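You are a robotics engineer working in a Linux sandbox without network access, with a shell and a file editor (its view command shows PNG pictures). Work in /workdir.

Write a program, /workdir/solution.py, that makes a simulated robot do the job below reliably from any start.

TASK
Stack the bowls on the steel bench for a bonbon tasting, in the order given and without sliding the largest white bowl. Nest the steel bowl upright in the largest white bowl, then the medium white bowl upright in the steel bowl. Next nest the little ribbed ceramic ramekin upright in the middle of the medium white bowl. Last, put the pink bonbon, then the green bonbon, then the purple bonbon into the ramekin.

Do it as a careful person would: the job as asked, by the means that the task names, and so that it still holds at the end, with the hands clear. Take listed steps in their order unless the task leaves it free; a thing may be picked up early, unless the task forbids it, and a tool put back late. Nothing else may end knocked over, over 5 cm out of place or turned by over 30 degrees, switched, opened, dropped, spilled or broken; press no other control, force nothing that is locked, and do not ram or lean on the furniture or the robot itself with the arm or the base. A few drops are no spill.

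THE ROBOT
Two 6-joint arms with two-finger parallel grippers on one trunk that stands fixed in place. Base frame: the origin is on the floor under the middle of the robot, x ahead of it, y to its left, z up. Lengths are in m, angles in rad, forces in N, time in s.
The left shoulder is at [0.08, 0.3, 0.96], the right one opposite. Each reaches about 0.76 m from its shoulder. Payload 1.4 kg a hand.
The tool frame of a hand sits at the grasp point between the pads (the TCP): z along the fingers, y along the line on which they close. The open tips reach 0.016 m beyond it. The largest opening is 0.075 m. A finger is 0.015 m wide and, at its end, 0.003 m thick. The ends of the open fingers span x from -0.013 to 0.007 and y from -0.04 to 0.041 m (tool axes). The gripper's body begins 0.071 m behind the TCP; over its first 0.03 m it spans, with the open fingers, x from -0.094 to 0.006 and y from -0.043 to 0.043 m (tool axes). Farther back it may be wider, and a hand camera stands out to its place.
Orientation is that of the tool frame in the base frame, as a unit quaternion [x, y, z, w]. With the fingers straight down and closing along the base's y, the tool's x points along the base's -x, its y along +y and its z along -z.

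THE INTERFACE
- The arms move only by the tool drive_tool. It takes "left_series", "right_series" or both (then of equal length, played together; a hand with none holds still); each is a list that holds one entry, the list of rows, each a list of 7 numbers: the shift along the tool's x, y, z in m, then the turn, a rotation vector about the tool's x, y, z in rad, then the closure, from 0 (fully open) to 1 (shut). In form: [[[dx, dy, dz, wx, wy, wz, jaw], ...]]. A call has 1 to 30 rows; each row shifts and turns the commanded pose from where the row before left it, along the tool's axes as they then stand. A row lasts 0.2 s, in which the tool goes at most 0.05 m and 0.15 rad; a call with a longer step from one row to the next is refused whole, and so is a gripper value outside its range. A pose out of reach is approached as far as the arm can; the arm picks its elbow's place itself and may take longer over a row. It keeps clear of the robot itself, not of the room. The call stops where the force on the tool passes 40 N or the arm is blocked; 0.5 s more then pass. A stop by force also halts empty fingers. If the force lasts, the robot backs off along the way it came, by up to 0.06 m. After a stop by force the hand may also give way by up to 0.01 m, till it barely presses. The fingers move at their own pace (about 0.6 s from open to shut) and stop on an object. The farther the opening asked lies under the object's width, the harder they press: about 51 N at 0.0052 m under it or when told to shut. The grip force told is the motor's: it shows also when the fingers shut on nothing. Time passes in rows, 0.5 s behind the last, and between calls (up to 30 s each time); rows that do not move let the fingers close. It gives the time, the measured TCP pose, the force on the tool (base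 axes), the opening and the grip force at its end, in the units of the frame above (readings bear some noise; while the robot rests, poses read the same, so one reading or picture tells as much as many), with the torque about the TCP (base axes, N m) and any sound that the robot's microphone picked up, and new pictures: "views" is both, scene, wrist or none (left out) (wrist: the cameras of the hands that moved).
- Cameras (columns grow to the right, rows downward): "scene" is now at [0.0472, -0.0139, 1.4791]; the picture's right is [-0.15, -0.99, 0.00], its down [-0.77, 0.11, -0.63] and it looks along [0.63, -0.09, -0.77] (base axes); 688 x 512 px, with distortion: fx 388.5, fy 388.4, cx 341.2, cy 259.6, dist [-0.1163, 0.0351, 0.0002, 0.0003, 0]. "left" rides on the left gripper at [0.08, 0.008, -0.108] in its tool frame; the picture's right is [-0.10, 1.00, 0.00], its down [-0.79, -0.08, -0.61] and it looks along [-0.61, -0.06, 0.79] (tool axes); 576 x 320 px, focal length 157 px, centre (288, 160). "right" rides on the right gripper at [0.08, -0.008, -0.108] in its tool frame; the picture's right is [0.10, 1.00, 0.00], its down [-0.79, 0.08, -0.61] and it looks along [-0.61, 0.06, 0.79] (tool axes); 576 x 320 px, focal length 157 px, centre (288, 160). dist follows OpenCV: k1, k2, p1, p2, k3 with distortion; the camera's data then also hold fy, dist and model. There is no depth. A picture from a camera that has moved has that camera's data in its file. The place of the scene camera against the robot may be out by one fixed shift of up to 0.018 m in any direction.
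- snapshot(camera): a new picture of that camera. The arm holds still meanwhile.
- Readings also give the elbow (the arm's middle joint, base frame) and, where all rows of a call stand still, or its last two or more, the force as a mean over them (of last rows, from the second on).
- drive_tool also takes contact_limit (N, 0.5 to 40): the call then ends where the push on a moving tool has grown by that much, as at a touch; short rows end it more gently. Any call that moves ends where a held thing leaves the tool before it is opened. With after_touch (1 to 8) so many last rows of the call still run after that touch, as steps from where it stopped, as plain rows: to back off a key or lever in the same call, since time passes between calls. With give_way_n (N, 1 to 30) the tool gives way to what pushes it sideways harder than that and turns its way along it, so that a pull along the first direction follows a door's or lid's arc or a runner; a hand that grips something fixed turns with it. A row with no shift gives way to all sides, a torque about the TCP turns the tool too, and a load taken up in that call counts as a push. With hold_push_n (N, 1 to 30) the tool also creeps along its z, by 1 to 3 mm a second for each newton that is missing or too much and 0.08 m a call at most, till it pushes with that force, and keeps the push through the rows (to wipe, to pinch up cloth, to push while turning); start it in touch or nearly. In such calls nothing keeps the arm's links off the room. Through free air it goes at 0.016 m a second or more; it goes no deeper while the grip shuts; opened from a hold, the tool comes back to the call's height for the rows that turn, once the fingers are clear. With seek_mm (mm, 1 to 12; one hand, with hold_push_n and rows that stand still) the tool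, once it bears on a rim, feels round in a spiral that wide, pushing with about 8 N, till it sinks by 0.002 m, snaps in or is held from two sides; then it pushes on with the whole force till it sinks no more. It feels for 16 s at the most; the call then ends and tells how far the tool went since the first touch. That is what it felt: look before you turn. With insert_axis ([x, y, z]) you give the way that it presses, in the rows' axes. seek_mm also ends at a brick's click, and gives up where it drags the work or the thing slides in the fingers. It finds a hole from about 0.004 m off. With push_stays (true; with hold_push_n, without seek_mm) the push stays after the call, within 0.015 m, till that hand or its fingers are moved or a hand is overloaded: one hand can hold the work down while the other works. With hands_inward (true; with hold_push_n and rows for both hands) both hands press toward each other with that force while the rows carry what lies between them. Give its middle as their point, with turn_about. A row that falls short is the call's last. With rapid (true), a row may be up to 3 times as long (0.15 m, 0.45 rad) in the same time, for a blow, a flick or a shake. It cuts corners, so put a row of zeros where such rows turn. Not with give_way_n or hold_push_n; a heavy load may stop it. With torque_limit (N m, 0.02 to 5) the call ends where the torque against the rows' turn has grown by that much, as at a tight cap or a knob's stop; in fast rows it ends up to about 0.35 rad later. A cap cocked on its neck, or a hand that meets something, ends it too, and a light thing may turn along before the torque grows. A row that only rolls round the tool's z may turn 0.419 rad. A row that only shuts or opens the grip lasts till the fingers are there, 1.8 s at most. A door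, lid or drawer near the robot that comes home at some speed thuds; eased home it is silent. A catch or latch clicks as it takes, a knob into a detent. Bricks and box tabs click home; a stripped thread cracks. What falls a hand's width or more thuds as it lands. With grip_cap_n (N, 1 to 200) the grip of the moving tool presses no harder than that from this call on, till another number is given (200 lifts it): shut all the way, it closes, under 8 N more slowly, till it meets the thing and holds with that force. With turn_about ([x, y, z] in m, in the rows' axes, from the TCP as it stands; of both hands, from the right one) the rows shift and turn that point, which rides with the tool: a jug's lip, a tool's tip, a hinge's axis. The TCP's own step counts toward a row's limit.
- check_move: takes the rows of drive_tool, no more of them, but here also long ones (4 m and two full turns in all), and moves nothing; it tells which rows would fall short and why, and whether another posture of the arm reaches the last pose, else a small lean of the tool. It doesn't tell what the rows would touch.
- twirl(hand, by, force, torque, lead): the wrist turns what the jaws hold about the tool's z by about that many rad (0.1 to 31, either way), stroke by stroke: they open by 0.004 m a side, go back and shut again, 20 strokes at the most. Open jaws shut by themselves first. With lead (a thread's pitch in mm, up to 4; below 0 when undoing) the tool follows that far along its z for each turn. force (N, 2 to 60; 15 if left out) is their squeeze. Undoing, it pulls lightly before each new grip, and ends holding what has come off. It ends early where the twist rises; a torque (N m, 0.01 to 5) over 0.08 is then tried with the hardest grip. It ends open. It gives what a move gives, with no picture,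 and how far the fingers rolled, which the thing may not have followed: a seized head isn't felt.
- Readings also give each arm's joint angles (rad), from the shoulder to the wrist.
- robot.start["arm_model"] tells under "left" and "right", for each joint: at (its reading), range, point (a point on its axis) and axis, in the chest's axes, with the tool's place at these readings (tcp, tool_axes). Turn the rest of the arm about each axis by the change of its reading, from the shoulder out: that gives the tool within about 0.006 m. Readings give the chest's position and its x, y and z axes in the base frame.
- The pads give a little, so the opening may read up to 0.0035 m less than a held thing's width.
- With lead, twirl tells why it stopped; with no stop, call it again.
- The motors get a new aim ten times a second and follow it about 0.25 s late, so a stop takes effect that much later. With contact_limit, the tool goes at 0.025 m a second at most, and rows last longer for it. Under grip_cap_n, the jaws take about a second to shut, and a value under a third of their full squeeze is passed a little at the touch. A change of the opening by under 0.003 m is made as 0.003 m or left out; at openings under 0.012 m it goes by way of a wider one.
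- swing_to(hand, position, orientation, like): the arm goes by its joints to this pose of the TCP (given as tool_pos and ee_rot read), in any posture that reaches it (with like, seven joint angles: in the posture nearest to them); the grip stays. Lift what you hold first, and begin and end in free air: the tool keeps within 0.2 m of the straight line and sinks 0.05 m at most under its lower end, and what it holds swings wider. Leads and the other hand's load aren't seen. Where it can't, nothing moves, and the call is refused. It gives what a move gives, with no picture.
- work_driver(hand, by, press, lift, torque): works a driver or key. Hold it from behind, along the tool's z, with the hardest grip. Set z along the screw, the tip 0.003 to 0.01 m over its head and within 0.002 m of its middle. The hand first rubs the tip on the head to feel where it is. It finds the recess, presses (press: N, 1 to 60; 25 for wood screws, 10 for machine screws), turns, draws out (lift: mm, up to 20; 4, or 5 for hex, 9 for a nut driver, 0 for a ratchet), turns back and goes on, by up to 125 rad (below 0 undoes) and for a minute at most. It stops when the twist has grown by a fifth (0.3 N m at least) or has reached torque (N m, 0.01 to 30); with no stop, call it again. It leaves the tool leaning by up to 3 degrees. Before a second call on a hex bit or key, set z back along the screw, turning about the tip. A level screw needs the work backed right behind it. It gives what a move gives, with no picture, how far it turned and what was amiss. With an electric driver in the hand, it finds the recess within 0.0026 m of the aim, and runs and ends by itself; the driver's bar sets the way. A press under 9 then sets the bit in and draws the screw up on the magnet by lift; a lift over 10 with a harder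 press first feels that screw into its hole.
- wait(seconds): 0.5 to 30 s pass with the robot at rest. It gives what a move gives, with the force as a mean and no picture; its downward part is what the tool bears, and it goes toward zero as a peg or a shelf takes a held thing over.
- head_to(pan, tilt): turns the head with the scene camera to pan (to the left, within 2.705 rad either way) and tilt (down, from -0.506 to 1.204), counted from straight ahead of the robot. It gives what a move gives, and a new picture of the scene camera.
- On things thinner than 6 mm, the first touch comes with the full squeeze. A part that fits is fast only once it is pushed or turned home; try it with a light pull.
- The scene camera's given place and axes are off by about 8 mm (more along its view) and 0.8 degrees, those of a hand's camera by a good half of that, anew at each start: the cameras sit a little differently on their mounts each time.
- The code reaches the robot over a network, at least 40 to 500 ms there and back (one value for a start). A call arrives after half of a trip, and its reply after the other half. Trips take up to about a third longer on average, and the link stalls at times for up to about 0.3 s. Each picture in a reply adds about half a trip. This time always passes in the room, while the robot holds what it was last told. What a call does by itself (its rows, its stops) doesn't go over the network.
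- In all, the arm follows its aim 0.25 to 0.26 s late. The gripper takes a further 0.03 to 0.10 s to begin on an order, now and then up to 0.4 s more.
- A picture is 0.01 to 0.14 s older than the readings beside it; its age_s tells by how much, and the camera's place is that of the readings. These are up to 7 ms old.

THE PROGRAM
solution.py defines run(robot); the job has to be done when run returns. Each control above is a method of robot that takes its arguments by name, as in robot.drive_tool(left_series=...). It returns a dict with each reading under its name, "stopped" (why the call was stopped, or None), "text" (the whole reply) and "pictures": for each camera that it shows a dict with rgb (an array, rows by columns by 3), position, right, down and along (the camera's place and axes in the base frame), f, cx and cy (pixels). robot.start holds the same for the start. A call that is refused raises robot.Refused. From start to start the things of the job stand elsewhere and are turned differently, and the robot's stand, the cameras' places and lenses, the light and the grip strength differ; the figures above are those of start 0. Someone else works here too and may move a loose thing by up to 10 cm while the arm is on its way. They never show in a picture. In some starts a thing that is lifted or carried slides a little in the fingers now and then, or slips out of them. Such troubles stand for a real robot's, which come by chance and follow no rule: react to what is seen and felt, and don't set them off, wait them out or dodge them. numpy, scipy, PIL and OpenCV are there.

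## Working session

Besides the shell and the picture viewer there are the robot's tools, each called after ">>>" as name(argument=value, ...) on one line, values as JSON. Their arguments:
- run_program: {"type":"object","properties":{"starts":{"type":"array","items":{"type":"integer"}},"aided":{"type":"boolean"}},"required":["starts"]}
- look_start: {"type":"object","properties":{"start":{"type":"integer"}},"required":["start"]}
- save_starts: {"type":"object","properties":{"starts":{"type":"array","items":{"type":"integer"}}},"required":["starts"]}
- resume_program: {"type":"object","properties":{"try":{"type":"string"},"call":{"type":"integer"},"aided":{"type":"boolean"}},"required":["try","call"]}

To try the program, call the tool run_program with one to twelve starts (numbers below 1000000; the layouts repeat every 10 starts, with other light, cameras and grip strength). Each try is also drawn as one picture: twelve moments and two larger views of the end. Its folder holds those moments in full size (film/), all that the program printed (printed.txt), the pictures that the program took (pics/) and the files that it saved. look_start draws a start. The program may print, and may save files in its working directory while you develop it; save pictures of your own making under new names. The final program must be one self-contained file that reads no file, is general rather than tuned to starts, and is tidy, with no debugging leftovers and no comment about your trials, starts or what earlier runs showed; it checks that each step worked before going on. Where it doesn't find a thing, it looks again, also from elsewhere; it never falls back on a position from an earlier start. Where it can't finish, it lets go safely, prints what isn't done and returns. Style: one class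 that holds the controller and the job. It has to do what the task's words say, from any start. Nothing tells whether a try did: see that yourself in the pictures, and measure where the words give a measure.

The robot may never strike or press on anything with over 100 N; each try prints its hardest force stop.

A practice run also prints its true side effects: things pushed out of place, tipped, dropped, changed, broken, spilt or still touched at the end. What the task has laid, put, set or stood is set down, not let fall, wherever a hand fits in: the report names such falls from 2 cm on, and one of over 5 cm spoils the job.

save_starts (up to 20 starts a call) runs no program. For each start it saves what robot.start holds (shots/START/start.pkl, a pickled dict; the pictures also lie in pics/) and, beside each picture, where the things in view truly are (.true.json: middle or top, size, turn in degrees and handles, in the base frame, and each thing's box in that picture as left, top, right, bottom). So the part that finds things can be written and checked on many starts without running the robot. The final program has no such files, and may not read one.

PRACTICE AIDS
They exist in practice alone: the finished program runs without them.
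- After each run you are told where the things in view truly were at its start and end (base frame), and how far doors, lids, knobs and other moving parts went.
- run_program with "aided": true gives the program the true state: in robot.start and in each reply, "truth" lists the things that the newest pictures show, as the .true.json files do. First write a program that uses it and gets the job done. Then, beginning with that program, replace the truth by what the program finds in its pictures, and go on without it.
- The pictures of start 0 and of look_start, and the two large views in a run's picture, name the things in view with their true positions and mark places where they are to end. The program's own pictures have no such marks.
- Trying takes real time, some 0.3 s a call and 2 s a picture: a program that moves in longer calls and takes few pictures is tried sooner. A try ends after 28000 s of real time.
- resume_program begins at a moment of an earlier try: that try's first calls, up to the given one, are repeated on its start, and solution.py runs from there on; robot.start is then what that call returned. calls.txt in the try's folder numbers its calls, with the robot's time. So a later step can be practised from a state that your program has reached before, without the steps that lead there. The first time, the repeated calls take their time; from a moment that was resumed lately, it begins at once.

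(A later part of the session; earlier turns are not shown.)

```bash
cd /workdir; cat dev/src/b_see.py
```

```text
class Setback(Exception):
    """A step did not go as planned."""


class BowlStacker:
    """Holds what is known of the robot and the bench, drives the arms and does the job."""

    def __init__(self, robot):
        self.robot = robot
        names = ['scene', *SHAPES] + [hand + part for hand in SIDE for part in ('', ' joints', ' camera')]
        self.slot = {name: slice(6 * i, 6 * i + 6) for i, name in enumerate(names)}
        self.state = np.zeros(6 * len(names))
        self.covariance = np.zeros((len(self.state),) * 2)
        self.frames = {}
        self.strays = []
        self.handled, self.passed_on = set(), set()
        self.bench_seen = self.head = None
        self.arms = {hand: SimpleNamespace(q=None, command=None, bias=np.zeros(6), sense=np.zeros(6), closure=0.0,
                                           opening=WIDEST, held=None, parked=False, calibrated=False) for hand in SIDE}
        self.read(robot.start)
        self.attach('scene', None, camera_pose(robot.start['pictures']['scene']))
        self.doubt('scene', 0.009, 0.009)
        for hand in SIDE:
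            tool = arm_frames(hand, self.arms[hand].q)[-1]
            self.attach(hand + ' camera', hand, inverse(tool) @ camera_pose(robot.start['pictures'][hand]))
            self.doubt(hand + ' camera', 0.005, 0.003)
            self.doubt_arm(hand)

    # What is known: each frame hangs on a parent, with a small correction that is part of the filter's state.

    def attach(self, name, parent, before, after=np.eye(4)):
        self.frames[name] = SimpleNamespace(parent=parent, before=before, after=after)
        slot = self.slot[name]
        self.state[slot] = self.covariance[slot] = self.covariance[:, slot] = 0

    def doubt(self, name, turn, shift):
        """Adds this much uncertainty to a frame."""
        slot = self.slot[name]
        self.covariance[slot, slot] += np.diag(np.r_[turn * np.ones(3), shift * np.ones(3)] ** 2)

    def doubt_arm(self, hand):
        """The joints may be off by some degrees, but so that the TCP is off by millimetres only."""
        self.doubt(hand + ' joints', 0.04, 0.04)
        self.doubt(hand, 0.015, 0.01)
        q = arm_joints(hand, pointing([0.55, 0.2 * SIDE[hand], 1.0], 0, 0.8))
        slope = self.derivative(lambda state: self.hand_pose(hand, q, state)[..., :3, 3], self.state)[1]
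        self.covariance = self.solve(slope / 0.01, np.zeros(3))[1]

    def hand_pose(self, hand, q, state):
        error = state[..., self.slot[hand]]
        return arm_frames(hand, q + state[..., self.slot[hand + ' joints']])[-1] @ rigid(error[..., :3], error[..., 3:])

    def pose(self, name, state=None):
        """The true pose of a hand, a camera or a thing (at the middle of its foot)."""
        state = self.state if state is None else state
        if name is None:
            return np.eye(4)
        if name in SIDE:
            return self.hand_pose(name, self.arms[name].q, state)
        frame, error = self.frames[name], state[..., self.slot[name]]
        return self.pose(frame.parent, state) @ frame.before @ rigid(error[..., :3], error[..., 3:]) @ frame.after

    def place_of(self, name):
        return self.pose(name)[:3, 3]

    def known(self, names=SHAPES):
        return [name for name in names if name in self.frames]

    def forget(self, name):
        for other in self.known():
            if other in self.frames and self.frames[other].parent == name:
                self.forget(other)
        self.frames.pop(name, None)

    def stand(self, name, place, spread=0.01):
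        """Notes that a thing stands on the bench."""
        self.attach(name, None, rigid(shift=[*place[:2], BENCH]))
        self.doubt(name, 0.002, np.array([spread, spread, 0.0003]))

    def nest(self, name, bowl, offset, spread):
        """Notes that a thing lies in a bowl, about this far from its middle."""
        self.attach(name, bowl, rigid(shift=offset + SHAPES[name].seat * Z))
        self.doubt(name, 8 * spread * (name in BOWLS), np.array([spread, spread, 0.4 * spread]))

    @staticmethod
    def derivative(function, state):
        """A function's value and its slope along each entry of the state."""
        values = function(state + np.vstack([np.zeros(len(state)), 1e-5 * np.eye(len(state))]))
        return values[0], np.moveaxis(values[1:] - values[0], 0, -1) / 1e-5

    def root(self):
        values, vectors = np.linalg.eigh(self.covariance)
        return vectors * np.sqrt(np.maximum(values, 0))

    def solve(self, slope, misfit):
        """The state and its covariance after measurements of unit variance."""
        root = self.root()
        scaled = slope @ root
        gain = root @ np.linalg.inv(np.eye(len(root)) + scaled.T @ scaled)
        return self.state + gain @ (scaled.T @ misfit), gain @ root.T

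    def read(self, reply):
        for hand, arm in self.arms.items():
            tool = rigid(Rotation.from_quat(reply[hand + '_ee_rot']).as_rotvec(), reply[hand + '_tool_pos'])
            q = arm_joints(hand, tool)
            if arm.q is not None:
                drift = np.minimum(0.3 * np.abs(q - arm.q), 0.002) + 0.012 * np.abs(q - arm.q)
                self.doubt(hand + ' joints', drift[:3], drift[3:])
                self.doubt(hand, 0.3 * drift.max(), 0.1 * drift.max())
            arm.q, arm.opening = q, reply[hand + '_opening']

    # Seeing.

    def project(self, view, name, points, state):
        return to_pixels(view, apply(inverse(self.pose(view.camera, state)) @ self.pose(name, state), points))

    def robot_balls(self, state):
        """Centres and radii of balls that cover the arms."""
        balls = []
        for hand, arm in self.arms.items():
            shoulder, elbow, wrist, last, _ = arm_frames(hand, arm.q + state[self.slot[hand + ' joints']])
            tool, fingers = self.pose(hand, state), finger_points(arm.opening)
            plate = [(x, y, z) for x in np.linspace(-0.085, -0.01, 5) for y in (-0.04, 0, 0.04) for z in (-0.07, -0.09)]
            parts = ((shoulder, np.linspace(ZERO, UPPER_ARM * Z, 8), 0.055),
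                     (elbow, np.linspace(ZERO, [-0.058, 0, 0.014], 3), 0.055),
                     (elbow, np.linspace([-0.058, 0, 0.014], FOREARM * Z, 10), 0.052),
                     (wrist, np.linspace([0, 0, WRIST], [-0.075, 0, WRIST], 4), 0.045),
                     (tool, np.linspace([-0.044, 0, -0.11], -TCP, 4), 0.036),
                     (tool, np.array(plate), 0.02),
                     (tool, fingers, 0.0015 + 0.08 * (CORNER[2] - fingers[:, 2])),
                     (tool, np.linspace([-0.015, 0, -0.125], camera_body(hand), 9), np.r_[[0.009] * 8, 0.022]))
            balls += [np.c_[apply(frame, centres), radius * np.ones(len(centres))] for frame, centres, radius in parts]
        return np.vstack(balls)

    def in_sight(self, view, name, points, state, balls):
        """Which of a frame's points lie within the picture, with no bowl and no part of the robot in front."""
        camera, points = self.pose(view.camera, state), apply(self.pose(name, state), points)
        eye, local = camera[:3, 3], apply(inverse(camera), points)
        pixels = to_pixels(view, local)
        seen = (local[:, 2] > 0.02) & (pixels > 4).all(1) & (pixels < view.size - 5).all(1)
        for bowl in self.known(BOWLS):
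            if bowl != name:
                into_bowl = inverse(self.pose(bowl, state))
                seen &= ~behind_wall(SHAPES[bowl], apply(into_bowl, points), apply(into_bowl, eye[None])[0])
        if name not in SIDE:
            balls = balls[np.linalg.norm(balls[:, :3] - eye, axis=1) > 0.04]
            centres = balls[:, :3] - eye
            depth = unit(points - eye) @ centres.T
            covered = ((centres ** 2).sum(1) - depth ** 2 < balls[:, 3] ** 2) & (depth > 0)
            seen &= ~(covered & (depth < np.linalg.norm(points - eye, axis=1)[:, None] + 0.004)).any(1)
        return seen

    def contours(self, pairs, state):
        """The stretches of outline, of bowls and of a hand's own fingers, that should show in each view."""
        found, balls = [], self.robot_balls(state)
        for view, name in pairs:
            if name in BOWLS:
                eye = (inverse(self.pose(name, state)) @ self.pose(view.camera, state))[:3, 3]
                points, tangents = outline(SHAPES[name], eye, max(4 * np.linalg.norm(eye) / view.focal[0], 0.003))
            elif view.camera == name + ' camera':
                edges = [edge + Y * self.arms[name].opening / 2 for edge in FINGER_EDGES]
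                points, tangents = sample(edges + [edge * [1, -1, 1] for edge in edges], 0.003)
            else:
                continue
            seen = self.in_sight(view, name, points, state, balls)
            if seen.sum() >= 12:
                points, tangents = points[seen], tangents[seen]
                pixels, ahead = (self.project(view, name, at, state) for at in (points, points + tangents * MM))
                found.append(SimpleNamespace(view=view, name=name, share=seen.mean(), points=points, pixels=pixels,
                                             normals=unit(ahead - pixels)[:, ::-1] * [1, -1]))
        return found

    def normal_slope(self, contour, state):
        """How a contour's pixels move along their normals as the state changes."""
        slope = self.derivative(lambda at: self.project(contour.view, contour.name, contour.points, at), state)[1]
        return np.einsum('nc,nck->nk', contour.normals, slope)

    def search(self, pairs):
        """The likely state whose outlines lie best on the pictures' edges, found by annealed sampling."""
        contours, root = self.contours(pairs, self.state), self.root()
        if not contours:
            return self.state
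        slope = np.vstack([self.normal_slope(contour, self.state) for contour in contours]) @ root
        _, pixels, directions = np.linalg.svd(slope / 10, full_matrices=False)
        directions, pixels = directions[pixels > 0.7], pixels[pixels > 0.7]
        if not len(pixels):
            return self.state
        random = np.random.default_rng(0)
        draws = random.normal(size=(3000 if pixels[0] > 6 else 600, len(pixels))) * 1.2
        draws[0] = 0
        for blur in np.geomspace(np.clip(pixels[0] / 3, 2, 6), 1.2, 12 if pixels[0] > 6 else 6):
            states = self.state + draws @ directions @ root.T
            score = -0.5 * (draws ** 2).sum(1)
            for contour in contours:
                at = self.project(contour.view, contour.name, contour.points[::2], states)
                gap = edge_distance(contour.view, at, contour.normals[::2])
                score += (1 / (1 + (gap / blur) ** 2)).sum(1)
            best = draws[np.argsort(-score)[:40]]
            jitter = np.minimum(blur / pixels, 0.6) * random.uniform(0.2, 1.5, (800, 1))
            draws = np.vstack([best, np.repeat(best, 20, axis=0) + random.normal(size=jitter.shape) * jitter])
        return self.state + best[0] @ directions @ root.T

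    def sightings(self, pairs, state):
        """For each bonbon that should show, how far off the patch of its colour lies, if there is one nearby."""
        found, balls = [], self.robot_balls(state)
        for view, name in pairs:
            if name not in BONBONS:
                continue
            points = skin(SHAPES[name])
            seen = self.in_sight(view, name, points, state, balls)
            if seen.sum() < 10:
                continue
            pixels, slope = self.derivative(lambda at: self.project(view, name, points, at), state)
            (middle, area), whole = patch(pixels[seen]), patch(pixels)[1]
            near = [blob.middle - middle for blob in view.blobs[name] if 0.5 * area < blob.area < 1.7 * whole
                    and np.linalg.norm(blob.middle - middle) < 2 + whole ** 0.5]
            if area > max(0.35 * whole, 25):
                found.append(SimpleNamespace(view=view, name=name, share=area / whole, slope=slope[seen].mean(0),
                                             misfit=min(near, key=np.linalg.norm, default=None),
                                             noise=0.4 + whole ** 0.5 * (0.03 + 0.25 * (1 - area / whole))))
        return found

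    def refine(self, pairs, state):
        """Pulls the outlines onto the nearest edges. Gives the state, its covariance, and for each thing in each
        view a mark: the share of it that is in sight, the part of that which the picture bears out, and how far
        that is beyond chance."""
        for reach in (4, 3, 2.5, 2.5):
            slopes, misfits = [np.zeros((1, len(state)))], [np.zeros(1)]
            for contour in self.contours(pairs, state):
                offset, clarity = nearest_edges(contour.view, contour.pixels, contour.normals, reach)
                weight = np.sqrt(clarity / (1 + (3 * offset / reach) ** 2) / (1 + len(offset) / 25)) / 0.5
                slopes.append(self.normal_slope(contour, state) * weight[:, None])
                misfits.append(offset * weight)
            for sighting in self.sightings(pairs, state):
                if sighting.misfit is not None:
                    slopes.append(sighting.slope / sighting.noise)
                    misfits.append(sighting.misfit / sighting.noise)
            slope = np.vstack(slopes)
            state, covariance = self.solve(slope, np.concatenate(misfits) + slope @ (state - self.state))
        contours, sightings = self.contours(pairs, state), self.sightings(pairs, state)
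        for mark in contours:
            mark.support = (edge_distance(mark.view, mark.pixels, mark.normals) < 1.2).mean()
            mark.weight = (mark.support - 0.3) * len(mark.pixels) ** 0.5
        for mark in sightings:
            mark.support = float(mark.misfit is not None and np.linalg.norm(mark.misfit) < 3 * mark.noise)
            mark.weight, mark.share = 3 * mark.support, mark.share ** 3
        return state, covariance, contours + sightings

    def fit(self, views, names):
        """Updates the state from the things that are about where they were expected. Gives the cameras that have
        confirmed each thing, and the things that are clearly not there."""
        pairs, absent = [(view, name) for view in views for name in names], set()
        while True:
            state, covariance, marks = self.refine(pairs, self.search(pairs))
            worst = min(marks, key=lambda mark: mark.support, default=None)
            if worst is None or worst.support >= 0.45:
                break
            pairs = [(view, name) for view, name in pairs if view is not worst.view or name != worst.name]
            if worst.support < 0.35 and worst.share > 0.5:
                absent.add(worst.name)
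        self.state, self.covariance = state, covariance
        seen = {name: {mark.view.camera for mark in marks if mark.name == name and mark.weight > 1.4} for name in names}
        return seen, [name for name in SHAPES if name in absent and not seen[name]]

    def point_at(self, view, pixel, height):
        """Where the ray through a pixel comes down to this height."""
        camera = self.pose(view.camera)
        ray = camera[:3, :3] @ to_ray(view, pixel)
        return camera[:3, 3] + ray * (height - camera[2, 3]) / min(ray[2], -1e-6)

    @staticmethod
    def within_reach(points):
        span = np.min([np.linalg.norm(points[..., :2] - arm_base(hand)[:2], axis=-1) for hand in SIDE], axis=0)
        return (span < 0.77) & (points[..., 0] > 0.4)

    def gap_to_bowls(self, points, name):
        """How far a thing that stood at these points would be from the other bowls on the bench."""
        gaps = [np.linalg.norm(points[..., :2] - self.place_of(bowl)[:2], axis=-1) - SHAPES[bowl].radius
                for bowl in self.known(BOWLS) if bowl != name and self.frames[bowl].parent is None]
        return np.min(gaps + [np.ones(points.shape[:-1])], axis=0) - SHAPES[name].radius

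    def find_bowl(self, view, name):
        """Searches the bench for a bowl's rim, then tries its whole outline at the best places and in its nest."""
        thing = SHAPES[name]
        grid = np.stack(np.meshgrid(np.arange(0.4, 0.85, 0.004), np.arange(-0.8, 0.8, 0.004), [BENCH]), -1)[:, :, 0]
        free = self.within_reach(grid) & (self.gap_to_bowls(grid, name) > -0.025)
        rims = grid[free][:, None] + ring(thing.radius - thing.wall / 2, thing.height, circle(40))
        pixels = to_pixels(view, apply(inverse(self.pose(view.camera)), rims))
        normals = (np.roll(pixels, 1, axis=1) - np.roll(pixels, -1, axis=1))[..., ::-1] * [1, -1]
        score = np.zeros(free.shape)
        score[free] = (1 / (1 + (edge_distance(view, pixels, normals) / 1.5) ** 2)).mean(1)
        peaks = (score == maximum_filter(score, 7)) & free
        guesses = [partial(self.stand, name, place) for place in grid[peaks][np.argsort(-score[peaks])[:4]]]
        if name in self.handled:
            guesses += [partial(self.nest, name, bowl, ZERO, 0.01) for bowl in self.known(BOWLS[:BOWLS.index(name)])]
        weights = []
        for guess in guesses:
            guess()
            marks = self.refine([(view, name)], self.search([(view, name)]))[2]
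            weights.append(sum(mark.weight for mark in marks))
        self.forget(name)
        if max(weights, default=0) > 2.3:
            guesses[np.argmax(weights)]()

    def small_on_bench(self, view, patches):
        """Those of the patches that have a bonbon's size if they lie on the bench, each with its place there."""
        for blob in patches:
            blob.place = self.point_at(view, blob.middle, BENCH + 0.008)
            depth = apply(inverse(self.pose(view.camera)), blob.place[None])[0, 2]
            width = np.sqrt(4 * blob.area / np.pi) * depth / view.focal[0]
            if self.within_reach(blob.place) and 0.018 < width < 0.042:
                yield blob

    def find_bonbon(self, view, name):
        """Searches for a bonbon's colour: in the bowls, if it has been handled, and on the bench."""
        thing = SHAPES[name]
        for bowl in self.known(BOWLS)[::-1] if name in self.handled else ():
            foot, around = self.place_of(bowl), SHAPES[bowl]
            for blob in sorted(view.blobs[name], key=lambda blob: -blob.area):
                if np.linalg.norm((self.point_at(view, blob.middle, foot[2] + around.height) - foot)[:2]) < around.radius:
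                    offset = (self.point_at(view, blob.middle, foot[2] + around.floor + 0.012) - foot) * [1, 1, 0]
                    room = around.radius - around.wall - thing.radius
                    return self.nest(name, bowl, offset * min(1, room / max(np.linalg.norm(offset), MM)), 0.005)
        found = list(self.small_on_bench(view, view.blobs[name]))
        if found:
            self.stand(name, min(found, key=lambda blob: blob.place[0]).place)
```

```bash
cd /workdir; cat dev/src/c_act.py
```

```text
    def scene_view(self):
        return make_view('scene', self.robot.snapshot(camera='scene')['pictures']['scene'])

    def turn_head(self, pan, tilt):
        """Turns the head and gives its view; most of the camera's error goes along with it."""
        if (pan, tilt) != self.head:
            self.head = pan, tilt
            self.robot.head_to(pan=pan, tilt=tilt)
            self.doubt('scene', 0.002, 0.002)
        self.read(self.robot.wait(seconds=0.5))
        picture = self.robot.snapshot(camera='scene')['pictures']['scene']
        self.frames['scene'].before = camera_pose(picture)
        return make_view('scene', picture)

    def update(self, views, extra=()):
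        """Fits all that is known to the views. What is in a bowl or a hand may have shifted there and gets a wider
        search; what still does not show is forgotten. Gives the cameras that confirmed each thing."""
        for name in self.known():
            held = self.frames[name].parent in SIDE
            self.doubt(name, 0.015 * (held and name in BOWLS), 0.0015 if held else np.array([0.0005, 0.0005, 0]))
        seen, absent = self.fit(views, self.known() + list(extra))
        shifted = [name for name in self.known() if self.frames[name].parent and (
            name in absent or self.frames[name].parent in SIDE and not seen[name])]
        if shifted:
            for name in shifted:
                self.doubt(name, 0.12 * (name in BOWLS), 0.008)
            seen, absent = self.fit(views, self.known())
        for name in absent:
            self.forget(name)
        return seen

    def find_missing(self, view):
        self.update([view])
        for name in SHAPES:
            if name not in self.frames and name not in self.holding().values():
                (self.find_bowl if name in BOWLS else self.find_bonbon)(view, name)
        self.update([view])
        self.strays = [blob.place for blob in self.small_on_bench(view, blobs(view.hsv, 40, 16))]

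    def survey(self):
        """Looks over the bench for all that is not known, with the head turned other ways too if need be."""
        for pan, tilt in (0, 0.75), (0.4, 0.85), (-0.4, 0.85), (0, 0.75):
            self.find_missing(self.turn_head(pan, tilt))
            if self.known() == list(SHAPES) and pan == 0:
                break

    def look(self, hand, *needed):
        """Updates all from the scene camera and this hand's camera, and checks that nothing has left its place."""
        self.read(self.robot.wait(seconds=0.5))
        views = [self.scene_view(), make_view(hand + ' camera', self.robot.snapshot(camera=hand)['pictures'][hand])]
        before = self.known()
        seen = self.update(views, () if self.arms[hand].calibrated else [hand])
        lost = [name for name in before if name not in self.frames or name in needed and not seen[name]]
        if lost:
            raise Setback(f"Not seen where expected: {', '.join(lost)}.")
        return seen

    # Moving.

    def joints_for(self, hand, poses):
        """The joint readings at which the hand truly has these poses."""
        error = self.state[self.slot[hand]]
        return arm_joints(hand, poses @ inverse(rigid(error[:3], error[3:]))) - self.state[self.slot[hand + ' joints']]

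    def slack(self, hand, poses):
        """How far the joints stay from the ends of their ranges."""
        q = self.joints_for(hand, poses)
        return np.minimum(q - LIMITS[:, 0], LIMITS[:, 1] - q).min(-1)

    @staticmethod
    def lean_axis(hand, point):
        return unit(np.cross(point - arm_base(hand), Z))

    def leaned(self, hand, pose):
        """The pose, with the hand leaned out no more than it takes to reach it; what it holds keeps its place."""
        held = self.arms[hand].held
        pivot = ZERO if held not in self.frames else apply(inverse(self.pose(hand)) @ self.pose(held), Z[None] * SHAPES[held].height / 2)[0]
        turns = along(self.lean_axis(hand, pose[:3, 3]), np.radians(np.arange(0, 45, 0.5)))
        options = turned(pose, turns, apply(pose, pivot[None])[0])
        return options[np.argmax(np.minimum(self.slack(hand, options), 0))]

    def swing(self, hand, q):
        """Sends the arm to these joint angles outright, after which its commanded pose is known again."""
        arm, pose = self.arms[hand], arm_frames(hand, q)[-1]
        self.read(self.robot.swing_to(hand=hand, position=pose[:3, 3].tolist(), like=np.insert(q, 2, 0).tolist(),
                                      orientation=Rotation.from_matrix(pose[:3, :3]).as_quat().tolist()))
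        arm.command, arm.sense = pose, np.clip((q - arm.q - arm.bias) / DEAD_BAND, -1, 1)

    def send(self, hand, poses, **options):
        """Leads the commanded pose through these poses, one row each."""
        arm, rows = self.arms[hand], []
        for pose in poses:
            for part in between(arm.command, pose, 0.045):
                turn, shift = difference(arm.command, part)
                rows.append([*shift.tolist(), *turn.tolist(), arm.closure])
                arm.command = part
        for first in range(0, len(rows), 30):
            reply = self.robot.drive_tool(views='none', **{hand + '_series': [rows[first:first + 30]]}, **options)
            self.read(reply)
            trouble = reply['stopped'] or next((key for key in reply if 'out of reach' in key), None)
            if trouble:
                self.swing(hand, np.clip(arm.q + arm.bias, *LIMITS.T))
                raise Setback(f'The {hand} arm stopped: {trouble}')

    def drive(self, hand, goals, pace, learn=True):
        """Moves through these joint readings. The command leads each joint by its dead band and by its bias, which
        is learnt anew from where the joint comes to rest."""
        arm = self.arms[hand]
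        start, commands = arm.q, []
        for goal in goals:
            turn, shift = difference(arm_frames(hand, start)[-1], arm_frames(hand, goal)[-1])
            count = int(max(np.linalg.norm(shift), np.linalg.norm(turn) / 4, np.abs(goal - start).max() / 6) / pace) + 1
            arm.sense = np.where(np.abs(goal - start) > 0.0015, np.sign(goal - start), arm.sense)
            commands += list(np.linspace(start, goal, count + 1)[1:] + arm.bias + DEAD_BAND * arm.sense)
            start = goal
        arm.parked = False
        self.send(hand, arm_frames(hand, np.array(commands + commands[-1:]))[-1])
        if learn:
            arm.bias = commands[-1] - arm.q - DEAD_BAND * arm.sense

    def follow(self, hand, poses, pace=0.02, corrections=0, learn=True):
        """Takes the hand through these true poses, then corrects what is left of the error."""
        goals = [np.clip(self.joints_for(hand, self.leaned(hand, pose)), *LIMITS.T) for pose in poses]
        self.drive(hand, goals, pace, learn)
        for _ in range(corrections):
            turn, shift = difference(*(arm_frames(hand, q)[-1] for q in (self.arms[hand].q, goals[-1])))
            if np.linalg.norm(shift) < 1.3 * MM and np.linalg.norm(turn) < 0.015:
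                break
            self.drive(hand, goals[-1:], pace)

    def move(self, hand, pose, pace=0.01, corrections=3, learn=True):
        self.follow(hand, between(self.pose(hand), pose), pace, corrections, learn)

    def travel(self, hand, goal, come_down=True):
        """Goes up, across and down to the goal, just high enough to clear all that is on the bench."""
        start, relief, body = self.pose(hand), self.relief(0.012), self.body(hand, self.arms[hand].opening)
        held = self.arms[hand].held
        relief = np.maximum(relief, BENCH + max([0] + [SHAPES[name].height for name in SHAPES if name not in self.frames]))
        if held in self.frames:
            body = np.vstack([body, apply(inverse(start) @ self.pose(held), skin(SHAPES[held]))])
        for height in np.arange(max(start[2, 3], goal[2, 3]), 1.3, 0.008):
            first, last = (raised(pose, height - pose[2, 3]) for pose in (start, goal))
            across = np.array([self.leaned(hand, pose) for pose in between(first, last)])
            if self.rise(across, body, relief).max() < -0.012:
                break
        self.follow(hand, [*between(start, first), *across, *(between(last, goal) if come_down else ())], 0.025, 1)

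    def set_jaws(self, hand, opening, force=200):
        arm = self.arms[hand]
        arm.closure = float(np.clip(1 - opening / WIDEST, 0, 1))
        self.send(hand, [arm.command], grip_cap_n=force)

    @staticmethod
    def parking_pose(hand):
        return pointing([0.25, 0.55 * SIDE[hand], 1.1], SIDE[hand] * np.pi / 4, np.pi / 6)

    def park(self, hand):
        if not self.arms[hand].parked:
            self.travel(hand, self.parking_pose(hand))
            self.arms[hand].parked = True

    def clear_view(self):
        """Brings both hands from in front of the bench to the sides."""
        up = [[0, 0, -0.04, 0, 0, 0, 0]] * 2
        self.read(self.robot.drive_tool(left_series=[up], right_series=[up], views='none'))
        for hand, arm in self.arms.items():
            self.swing(hand, arm_joints(hand, self.parking_pose(hand)))
            arm.parked = True

    def ready(self, hand):
        """Parks the other arm; at a hand's first use, finds where it truly is by looking at the bowls."""
        self.park('left' if hand == 'right' else 'right')
        arm = self.arms[hand]
        if not arm.calibrated:
            away = unit((self.place_of(LARGE) - arm_base(hand)) * [1, 1, 0])
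            heading = np.arctan2(away[1], away[0])
            self.set_jaws(hand, WIDEST)
            for distance, height in (0.2, 0.18), (0.26, 0.16), (0.15, 0.21):
                self.travel(hand, pointing(self.place_of(LARGE) - distance * away + height * Z, heading, 0.6))
                if hand + ' camera' in self.look(hand)[LARGE]:
                    arm.calibrated = True
                    return
            raise Setback(f"The {hand} hand's camera does not find the {LARGE}.")

    # Planning.

    def relief(self, margin):
        """The heights on the bench in cells of a mm, with all things that are not in a hand widened by the margin."""
        heights = np.zeros((1200, 2200), np.float32)
        things = [(SHAPES[name], self.pose(name)) for name in self.known() if self.frames[name].parent not in SIDE]
        for thing, pose in things + [(SHAPES[PURPLE], rigid(shift=place - 0.005 * Z)) for place in self.strays]:
            top = top_heights(thing, margin)
            dx, dy = np.mgrid[-len(top):len(top) + 1, -len(top):len(top) + 1]
            own = top[np.minimum(np.rint(np.hypot(dx, dy)).astype(int), len(top) - 1)]
            row, column = self.cell(apply(pose, Z[None] * thing.height)[0])
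            cells = np.clip(row + dx, 0, 1199), np.clip(column + dy, 0, 2199)
            heights[cells] = np.maximum(heights[cells], own + pose[2, 3] - BENCH + (pose[2, 0] * dx + pose[2, 1] * dy) * MM)
        return heights + BENCH

    @staticmethod
    def cell(points):
        return (np.clip(np.rint(points[..., 0] / MM).astype(int), 0, 1199),
                np.clip(np.rint(points[..., 1] / MM).astype(int) + 1100, 0, 2199))

    @staticmethod
    def body(hand, opening):
        return np.vstack([finger_points(opening), housing_points(hand)])

    def rise(self, poses, points, relief):
        """How far each pose has to be raised for these points to clear the relief."""
        parts = (apply(part, points) for part in np.array_split(poses, len(poses) // 1000 + 1))
        return np.concatenate([(relief[self.cell(part)] - part[..., 2]).max(-1) for part in parts])

    def strain(self, hand, poses):
        """A cost for poses near the arm's limits or with the wrist in the scene camera's way."""
        slack = self.slack(hand, poses)
        eye, tips, wrist = self.place_of('scene'), poses[..., :3, 3], apply(poses, -TCP[None])[..., 0, :]
        aside = np.linalg.norm(np.cross(wrist - eye, unit(tips - eye)), axis=-1)
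        return np.where(slack > 0, 0.15 / (np.abs(slack) + 0.1), np.inf) + np.maximum(1 - aside / 0.12, 0)

    def rate_takes(self, hand, name, pose, grips):
        """For each grip its best heading on the thing at this pose: the costs and the grips so turned."""
        options = rigid(along(Z, circle(72))) @ grips[:, None]
        poses = pose @ options
        cost = self.strain(hand, poses)
        able, body = np.isfinite(cost), self.body(hand, SHAPES[name].gape)
        tight, loose = (np.maximum(self.rise(poses[able], body, self.relief(margin)), 0) for margin in (0.003, 0.009))
        cost[able] += np.where(tight > 0.004, np.inf, tight / MM) + np.minimum(loose / 0.01, 3)
        best = np.arange(len(grips)), cost.argmin(1)
        return cost[best], options[best]

    def seat(self, name, target):
        """Where a thing's foot comes to rest: the target is a bowl or a spot on the bench."""
        return self.place_of(target) + SHAPES[name].seat * Z if isinstance(target, str) else target

    def slots(self, hand, name, target):
        """Offsets from the seat that a thing may be set down at, with their costs. The first two bonbons belong at
        the ramekin's far side, as the fingers get down least well behind its near wall."""
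        grid = np.mgrid[-6:7, -6:7, :1].reshape(3, -1).T
        if name in BOWLS or not isinstance(target, str):
            offsets = grid[np.linalg.norm(grid, axis=1) < (1.5 if name != RAMEKIN else 0.5)] * 0.0025
            return offsets, np.linalg.norm(offsets, axis=1) / 0.004
        offsets = grid[np.linalg.norm(grid, axis=1) < 5.9] * 0.004
        away = unit((self.place_of(target) - arm_base(hand)) * [1, 1, 0])
        ahead, aside = {PINK: (0.018, 0.013), GREEN: (0.018, 0), PURPLE: (0, 0)}[name]
        cost = np.abs(offsets @ away - ahead) + np.abs(np.abs(offsets @ np.cross(Z, away)) - aside) * (name == PINK)
        return offsets, cost / 0.003 * (name != PURPLE)

    def rate_lays(self, hand, name, target, grips):
        """For each grip the best way to set the thing down: the costs and its poses at release, seen from the seat."""
        thing, seat = SHAPES[name], self.seat(name, target)
        offsets, offset_cost = self.slots(hand, name, target)
        tilts = np.radians([0, 3, 6, 10] if name in BOWLS else [-14, -7, 0, 7, 14])
        drop = thing.foot * np.abs(np.sin(tilts))
        releases = rigid(along(self.lean_axis(hand, seat), tilts), offsets[:, None] + along(Z, drop))
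        releases = releases[:, :, None] @ rigid(along(Z, circle(60)))
        base_cost = offset_cost[:, None, None] + np.abs(tilts[:, None]) * (12 if name in BOWLS else 4)
        base_cost, drop = (np.broadcast_to(part, releases.shape[:3]).ravel() for part in (base_cost, drop[:, None]))
        releases = releases.reshape(-1, 4, 4)
        tight, loose = self.relief(0.0015), self.relief(0.005)
        costs, best = np.full(len(grips), np.inf), np.zeros_like(grips)
        for i, held in enumerate(grips):
            body = self.body(hand, thing.pinch + RELEASE)
            if name in BONBONS:
                body = np.vstack([body, apply(inverse(held), skin(thing))])
            poses = rigid(shift=seat) @ releases @ held
            able = np.flatnonzero(self.slack(hand, poses) > 0)
            if len(able):
                rise = np.maximum(self.rise(poses[able], body, tight), 0)
                poses = raised(poses[able], rise)
                cost = base_cost[able] + ((rise + drop[able]) / 0.007) ** 2 + self.strain(hand, poses)
                cost += np.clip(self.rise(poses, body, loose) / 0.006, 0, 3)
                cost[rise + drop[able] > 0.04] = np.inf
                choice = cost.argmin()
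                costs[i], best[i] = cost[choice], raised(releases[able[choice]], rise[choice])
        return costs, best

    def free_spot(self, name, hands):
        """A free place on the bench, among the places where things stood, that these hands reach best."""
        grid = np.stack(np.meshgrid(np.arange(0.4, 0.8, 0.01), np.arange(-0.6, 0.6, 0.01), [BENCH]), -1).reshape(-1, 3)
        room = np.array([cv2.pointPolygonTest(self.bench_seen, tuple(point[:2]), True) for point in grid])
        others = [np.linalg.norm(grid - self.place_of(other), axis=1) - SHAPES[other].radius
                  for other in self.known() if other != name and self.frames[other].parent is None]
        gap = np.min(others + [np.ones(len(grid))], axis=0) - SHAPES[name].radius
        span = np.max([np.linalg.norm(grid[:, :2] - arm_base(hand)[:2], axis=1) for hand in hands], axis=0)
        cost = np.maximum(span, 0.56) + 2 * np.maximum(0.045 - gap, 0) + np.maximum(SHAPES[name].foot + 0.03 - room, 0) / 2
        cost[(room < SHAPES[name].foot + 0.005) | (gap < 0.012)] = np.inf
        return grid[cost.argmin()] if np.isfinite(cost.min()) else None

    def plan(self, name, target):
        """The hand, the grip and the goal for the next move of a thing. Where the hand that can take it reaches the
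        target badly, the goal is a spot on the bench from which the other hand takes it on."""
        grips = grips_on(SHAPES[name])
        takes = {hand: self.rate_takes(hand, name, self.pose(name), grips) for hand in SIDE}
        lays = {hand: self.rate_lays(hand, name, target, grips)[0] for hand in SIDE}
        ways = [(takes[hand][0] + lays[hand], hand, target) for hand in SIDE]
        spot = None if name in self.passed_on else self.free_spot(name, SIDE)
        for hand, other in (('left', 'right'), ('right', 'left')) if spot is not None else ():
            onward = (self.rate_takes(other, name, rigid(shift=spot), grips)[0] + lays[other]).min()
            ways.append((takes[hand][0] + self.rate_lays(hand, name, spot, grips)[0] + onward + 3, hand, spot))
        cost, hand, goal = min(ways, key=lambda way: way[0].min())
        if not np.isfinite(cost.min()):
            self.forget(name)
            raise Setback(f'No grip reaches the {name}.')
        return hand, takes[hand][1][cost.argmin()], goal

    # The job.

    def holding(self):
        return {hand: arm.held for hand, arm in self.arms.items() if arm.held}

    def check_grip(self, hand):
        """A hand that holds a thing is open by about that thing's width."""
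        arm = self.arms[hand]
        if not 0.4 * SHAPES[arm.held].pinch < arm.opening < SHAPES[arm.held].pinch + 0.008:
            raise Setback(f'The {hand} hand does not hold the {arm.held}.')

    def sag(self, hand, name):
        """How much the joints give under the weight of a thing in the hand."""
        arm = self.arms[hand]
        middle = (inverse(self.pose(hand)) @ self.pose(name))[:3, 3]
        slope = self.derivative(lambda q: apply(arm_frames(hand, q)[-1], middle[None])[..., 0, 2], arm.q)[1]
        return SOFTNESS * slope * (2.0 if name in BOWLS else 0.1)

    def take(self, hand, name, grip):
        """Picks a thing up, and checks that it has come along."""
        arm, thing = self.arms[hand], SHAPES[name]
        self.set_jaws(hand, thing.gape)
        self.travel(hand, backed_off(self.pose(name) @ grip, 0.07))
        self.look(hand, name)
        self.move(hand, backed_off(self.pose(name) @ grip, 0.03), 0.015, 1)
        self.look(hand, name)
        for _ in range(3):
            self.move(hand, self.pose(name) @ grip)
            self.look(hand, name)
            miss = difference(self.pose(name) @ grip, self.pose(hand))[1]
            if np.linalg.norm(miss * [1, 0.5, 1]) < 0.0025:
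                break
        arm.held, arm.empty_bias = name, arm.bias
        self.handled.add(name)
        self.set_jaws(hand, 0, 200 if name in BOWLS else 4)
        self.check_grip(hand)
        self.attach(name, hand, np.eye(4), rigid(shift=miss[1] * Y) @ inverse(self.pose(hand)) @ self.pose(name))
        self.doubt(name, 0.05 * (name in BOWLS), 0.003)
        arm.bias = arm.bias + self.sag(hand, name)
        self.move(hand, raised(self.pose(hand), 0.035), corrections=1)
        self.look(hand, name)
        self.check_grip(hand)

    def lay(self, hand, name, target):
        """Sets the thing in the hand down in a bowl or on the bench, and draws the hand back."""
        arm, thing = self.arms[hand], SHAPES[name]

        def held():
            return inverse(self.pose(name)) @ self.pose(hand)

        def choose():
            cost, releases = self.rate_lays(hand, name, target, held()[None])
            if not np.isfinite(cost[0]):
                raise Setback(f'The {name} cannot be set down as it is held.')
            return releases[0]

        def goal(height):
            return raised(rigid(shift=self.seat(name, target)) @ release @ held(), height)

        release = choose()
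        self.travel(hand, goal(0), come_down=False)
        self.look(hand)
        release = choose()
        self.move(hand, goal(self.pose(hand)[2, 3] - goal(0)[2, 3]), corrections=1)
        for height in 0.04, 0.014:
            self.move(hand, goal(min(height, self.pose(hand)[2, 3] - goal(0)[2, 3])), corrections=2)
            self.look(hand)
            self.check_grip(hand)
        self.move(hand, goal(0.005), 0.005, 2)
        self.move(hand, goal(-0.001), 0.004, 0, False)
        arm.bias = arm.empty_bias
        if release[2, 3] < 0.003:
            self.move(hand, goal(-0.001), 0.004, 0, False)
        self.set_jaws(hand, arm.opening + RELEASE + 0.001)
        arm.held = None
        if isinstance(target, str):
            self.nest(name, target, (self.place_of(name) - self.place_of(target)) * [1, 1, 0], 0.004)
        else:
            self.stand(name, self.place_of(name), 0.005)
            self.passed_on.add(name)
        self.move(hand, backed_off(self.pose(hand), 0.06), corrections=0)
        self.look(hand)

    def is_done(self, name, target):
        """Whether a thing is in its bowl, and if it is a bowl itself, upright and in the middle."""
        if name not in self.frames or self.frames[name].parent != target:
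            return False
        offset = np.linalg.norm((self.place_of(name) - self.place_of(target))[:2])
        return name in BONBONS or offset < 0.013 and self.pose(name)[2, 2] > np.cos(0.16)

    def steps_left(self):
        return [step for step in STEPS if not self.is_done(*step)]

    def advance(self, name, target):
        """Moves a thing once: into its bowl, or to where the other hand can go on with it."""
        missing = [thing for thing in (name, target) if thing not in self.frames]
        if missing:
            raise Setback(f"Not found: {', '.join(missing)}.")
        if self.holding():
            (hand, name), = self.holding().items()
            return self.lay(hand, name, dict(STEPS)[name])
        hand, grip, goal = self.plan(name, target)
        self.ready(hand)
        self.take(hand, name, grip)
        self.lay(hand, name, goal)

    def recover(self):
        """After a setback: draws back, lets go of a grip that has failed, and looks for all that is not known."""
        for hand, arm in self.arms.items():
            if arm.held:
                try:
                    self.check_grip(hand)
                except Setback:
                    self.forget(arm.held)
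                if arm.held not in self.frames or self.frames[arm.held].parent != hand:
                    self.forget(arm.held)
                    self.set_jaws(hand, arm.opening + RELEASE)
                    arm.held, arm.bias = None, arm.empty_bias
            if not arm.parked and not arm.held:
                self.move(hand, backed_off(self.pose(hand), 0.04), corrections=0)
                self.park(hand)
        self.survey()

    def work(self):
        self.clear_view()
        self.survey()
        feet = [self.place_of(name) + ring(SHAPES[name].foot, 0, circle(12)) for name in self.known()]
        self.bench_seen = cv2.convexHull(np.vstack(feet)[:, :2].astype(np.float32))
        troubled = False
        for _ in range(20):
            try:
                if troubled:
                    self.recover()
                troubled = False
                if self.steps_left():
                    self.advance(*self.steps_left()[0])
                else:
                    for hand in SIDE:
                        self.park(hand)
                    self.survey()
                    if not self.steps_left():
                        break
            except Setback as setback:
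                print(setback)
                troubled = True
        for name, target in self.steps_left():
            print(f'Not done: the {name} is not in the {target}.')


def run(robot):
    BowlStacker(robot).work()
```

```bash
cd /workdir; cat dev/src/d_dev.py; cat dev/build.sh; cat dev/lib.py; cat dev/show.py
```

```text
# ---- development logging ----
import pickle, time, traceback
np.set_printoptions(precision=1, suppress=True, linewidth=220, floatmode='fixed')
_make_view = make_view
def make_view(camera, picture):
    v = _make_view(camera, picture); v.picture = picture; return v
def tname(o):
    n = o['name']
    if n == 'mixing bowl': return LARGE if max(o['size']) > .19 else STEEL
    if o['centre'][0] > .78 and 'bonbon' in n: return None
    return {'weighing bowl': MEDIUM, 'ramekin': RAMEKIN, 'heart bonbon': PINK, 'pointed bonbon': GREEN, 'domed bonbon': PURPLE}.get(n)
class Proxy:
    def __init__(s, robot):
        s.r = robot; s.start = robot.start; s.Refused = robot.Refused; s.log = []; s.truth = {}; s.last = robot.start
    def __getattr__(s, name):
        def call(**kw):
            r = getattr(s.r, name)(**kw)
            s.log.append((name, kw, {k: v for k, v in r.items() if k != 'pictures'}))
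            if 'time' in r and 'left_tool_pos' in r: s.last = r
            if r.get('truth'): s.truth.update({tname(o): o for o in r['truth']})
            if r.get('stopped') or any('sound' in k or 'heard' in k for k in r): print('   !!', len(s.log), name, r.get('stopped'), {k: v for k, v in r.items() if 'sound' in k or 'heard' in k})
            return r
        return call
class Dev(BowlStacker):
    nfit = 0; tag = ''
    def say(s, *a): print(f'[{len(s.robot.log):3d} {s.robot.last["time"]:5.0f}s]', *a, flush=True)
    def refine(s, pairs, state):
        r = super().refine(pairs, state); s.sups = getattr(s, 'sups', []) + [{(m.name, m.view.camera): m.support for m in r[2]}]; return r
    def recover(s):
        s.say('RECOVER'); return super().recover()
    def fit(s, views, names):
        d = {k: v for k, v in s.__dict__.items() if k != 'robot'}
        pickle.dump((d, [(v.camera, v.picture) for v in views], list(names), s.robot.truth, s.tag), open(f'fit{s.nfit:03d}.pkl', 'wb'))
        s.sups = []; r = super().fit(views, names)
        out = ''
        for n in names:
            a = [next((f'{u[n, v.camera] * 100:.0f}' + ('' if u is s.sups[-1] else 'x') for u in s.sups[::-1] if (n, v.camera) in u), '-') for v in views]
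            if set(a) != {'-'}: out += f' {n[:3]} ' + '/'.join(a) + (' GONE' if n in r[1] else '')
        T = s.robot.truth
        if LARGE in T and LARGE in s.frames:
            mid = lambda n: apply(s.pose(n), Z[None] * SHAPES[n].height / 2)[0]
            off = mid(LARGE) - T[LARGE]['centre']
            if s.tag in T and s.tag in s.frames:
                out += f' | {s.tag[:3]} err {(mid(s.tag) - T[s.tag]["centre"] - off) * 1e3} tilt {np.degrees(np.arccos(min(s.pose(s.tag)[2, 2], 1))):.0f}/{T[s.tag]["tilt"]} rel {(np.array(T[s.tag]["centre"]) - T[LARGE]["centre"]) * 1e3} lar {np.array(T[LARGE]["centre"][:2]) * 1e3}'
        s.say(f'  fit{s.nfit}' + out); s.nfit += 1
        return r
    def follow(s, hand, poses, pace=0.02, corrections=0, learn=True):
        n = len(s.robot.log); super().follow(hand, poses, pace, corrections, learn)
        want = s.leaned(hand, poses[-1]); got = s.pose(hand)
        s.say(f'    move {hand[0]} to {want[:3, 3] * 1e3} miss {(got[:3, 3] - want[:3, 3]) * 1e3} {np.degrees(np.linalg.norm(difference(want, got)[0])):.1f}deg lean {np.degrees(np.linalg.norm(difference(want, poses[-1])[0])):.0f} calls {len(s.robot.log) - n} bias {(s.arms[hand].bias * 1e3).round().astype(int)}')
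    def set_jaws(s, hand, opening, force=200):
        super().set_jaws(hand, opening, force); s.say(f'    jaws {hand[0]} {opening * 1e3:.1f} -> {s.arms[hand].opening * 1e3:.1f} F {s.robot.last[hand + "_gripper_force"]}')
    def take(s, hand, name, grip):
        s.tag = name; s.say('TAKE', hand, name, 'pitch %.0f' % np.degrees(np.arccos(-grip[2, 2]))); return super().take(hand, name, grip)
    def lay(s, hand, name, target):
        s.tag = name; s.say('LAY', hand, name, target); return super().lay(hand, name, target)
    def rate_lays(s, hand, name, target, grips):
        r = super().rate_lays(hand, name, target, grips)
        if len(grips) == 1: s.say(f'  release cost {r[0][0]:.1f} at {r[1][0][:3, 3] * 1e3} tilt {np.degrees(np.arccos(min(r[1][0][2, 2], 1))):.0f}')
        return r
def run(robot):
    p = Proxy(robot); b = Dev(p); t0 = time.time()
    try: b.work()
    except Exception: print(traceback.format_exc()[-900:])
    print('real', round(time.time() - t0), 'cpu', round(time.process_time()))
    pickle.dump(p.log, open('log.pkl', 'wb'))
#!/bin/bash
cd /workdir/dev
if [ "$1" = clean ]; then cat src/a_head.py src/b_see.py src/c_act.py > ../solution.py; else cat src/a_head.py src/b_see.py src/c_act.py src/d_dev.py > ../solution.py; fi
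python -m py_compile ../solution.py && wc -l ../solution.py; rm -rf ../__pycache__
import os;os.environ['OMP_NUM_THREADS']='1';os.environ['OPENBLAS_NUM_THREADS']='1'
import pickle,json,glob,time,sys
exec(open('/workdir/dev/src/a_head.py').read()+open('/workdir/dev/src/b_see.py').read()+open('/workdir/dev/src/c_act.py').read())
np.set_printoptions(precision=2,suppress=True,linewidth=200)
def rundir(r): return glob.glob(f'/workdir/runs/{int(r):03d}_*')[0]
def load(r,i):
    d,pics,names,truth,tag=pickle.load(open(f'{rundir(r)}/fit{int(i):03d}.pkl','rb'))
    b=BowlStacker.__new__(BowlStacker);b.__dict__.update(d);views=[]
    for c,p in pics:
        v=make_view(c,p);v.picture=p;views.append(v)
    return b,views,names,truth,tag
def draw(b,v,names,k=2,balls=False,state=None):
    state=b.state if state is None else state
    im=cv2.resize(v.picture['rgb'][...,::-1].copy(),None,fx=k,fy=k,interpolation=cv2.INTER_CUBIC)
    P=lambda p:tuple(np.rint(np.clip((p+.5)*k-.5,-1e4,1e4)).astype(int).tolist())
    if balls:
        B=b.robot_balls(state);L=apply(inverse(b.pose(v.camera,state)),B[:,:3])
        for l,r in zip(L,B[:,3]):
            if l[2]>.05 and r>.012: cv2.circle(im,P(to_pixels(v,l)),int(r/l[2]*v.focal[0]*k),(255,200,0),1)
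    for c in b.contours([(v,n) for n in names],state):
        for p,h in zip(c.pixels,edge_distance(v,c.pixels,c.normals)<1.2): cv2.circle(im,P(p),1,(0,255,0) if h else (0,0,255),-1)
    for n in set(names)&set(BONBONS):
        if apply(inverse(b.pose(v.camera,state))@b.pose(n,state),ZERO[None])[0,2]>.03:
            H=cv2.convexHull(b.project(v,n,skin(SHAPES[n]),state).astype(np.float32))[:,0];cv2.polylines(im,[np.array([P(p) for p in H])],True,(0,255,255),1)
    return im
def pair(b,views,names,balls=False,state=None):
    ims=[draw(b,v,names,2,balls and v.camera=='scene',state) for v in views]
    c=to_pixels(views[0],apply(inverse(b.pose('scene')),np.array([[.62,0,.93]])))[0]*2
    y=int(np.clip(c[1]-320,0,ims[0].shape[0]-640));x=int(np.clip(c[0]-450,0,ims[0].shape[1]-900))
    out=[ims[0][y:y+640,x:x+900]]+[i[::-1,::-1][:,126:1026] for i in ims[1:]]
    return np.hstack(out+[out[0]*0]*(2-len(out)))
from lib import *
rows=[]
for i in sys.argv[2:]:
    b,views,names,truth,tag=load(sys.argv[1],i.rstrip('bp'))
    if 'p' not in i: print(i,b.fit(views,names))
    rows.append(pair(b,views,[n for n in names if n in b.frames or n in SIDE],'b' in i))
cv2.imwrite('/tmp/a.png',np.vstack(rows))
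```

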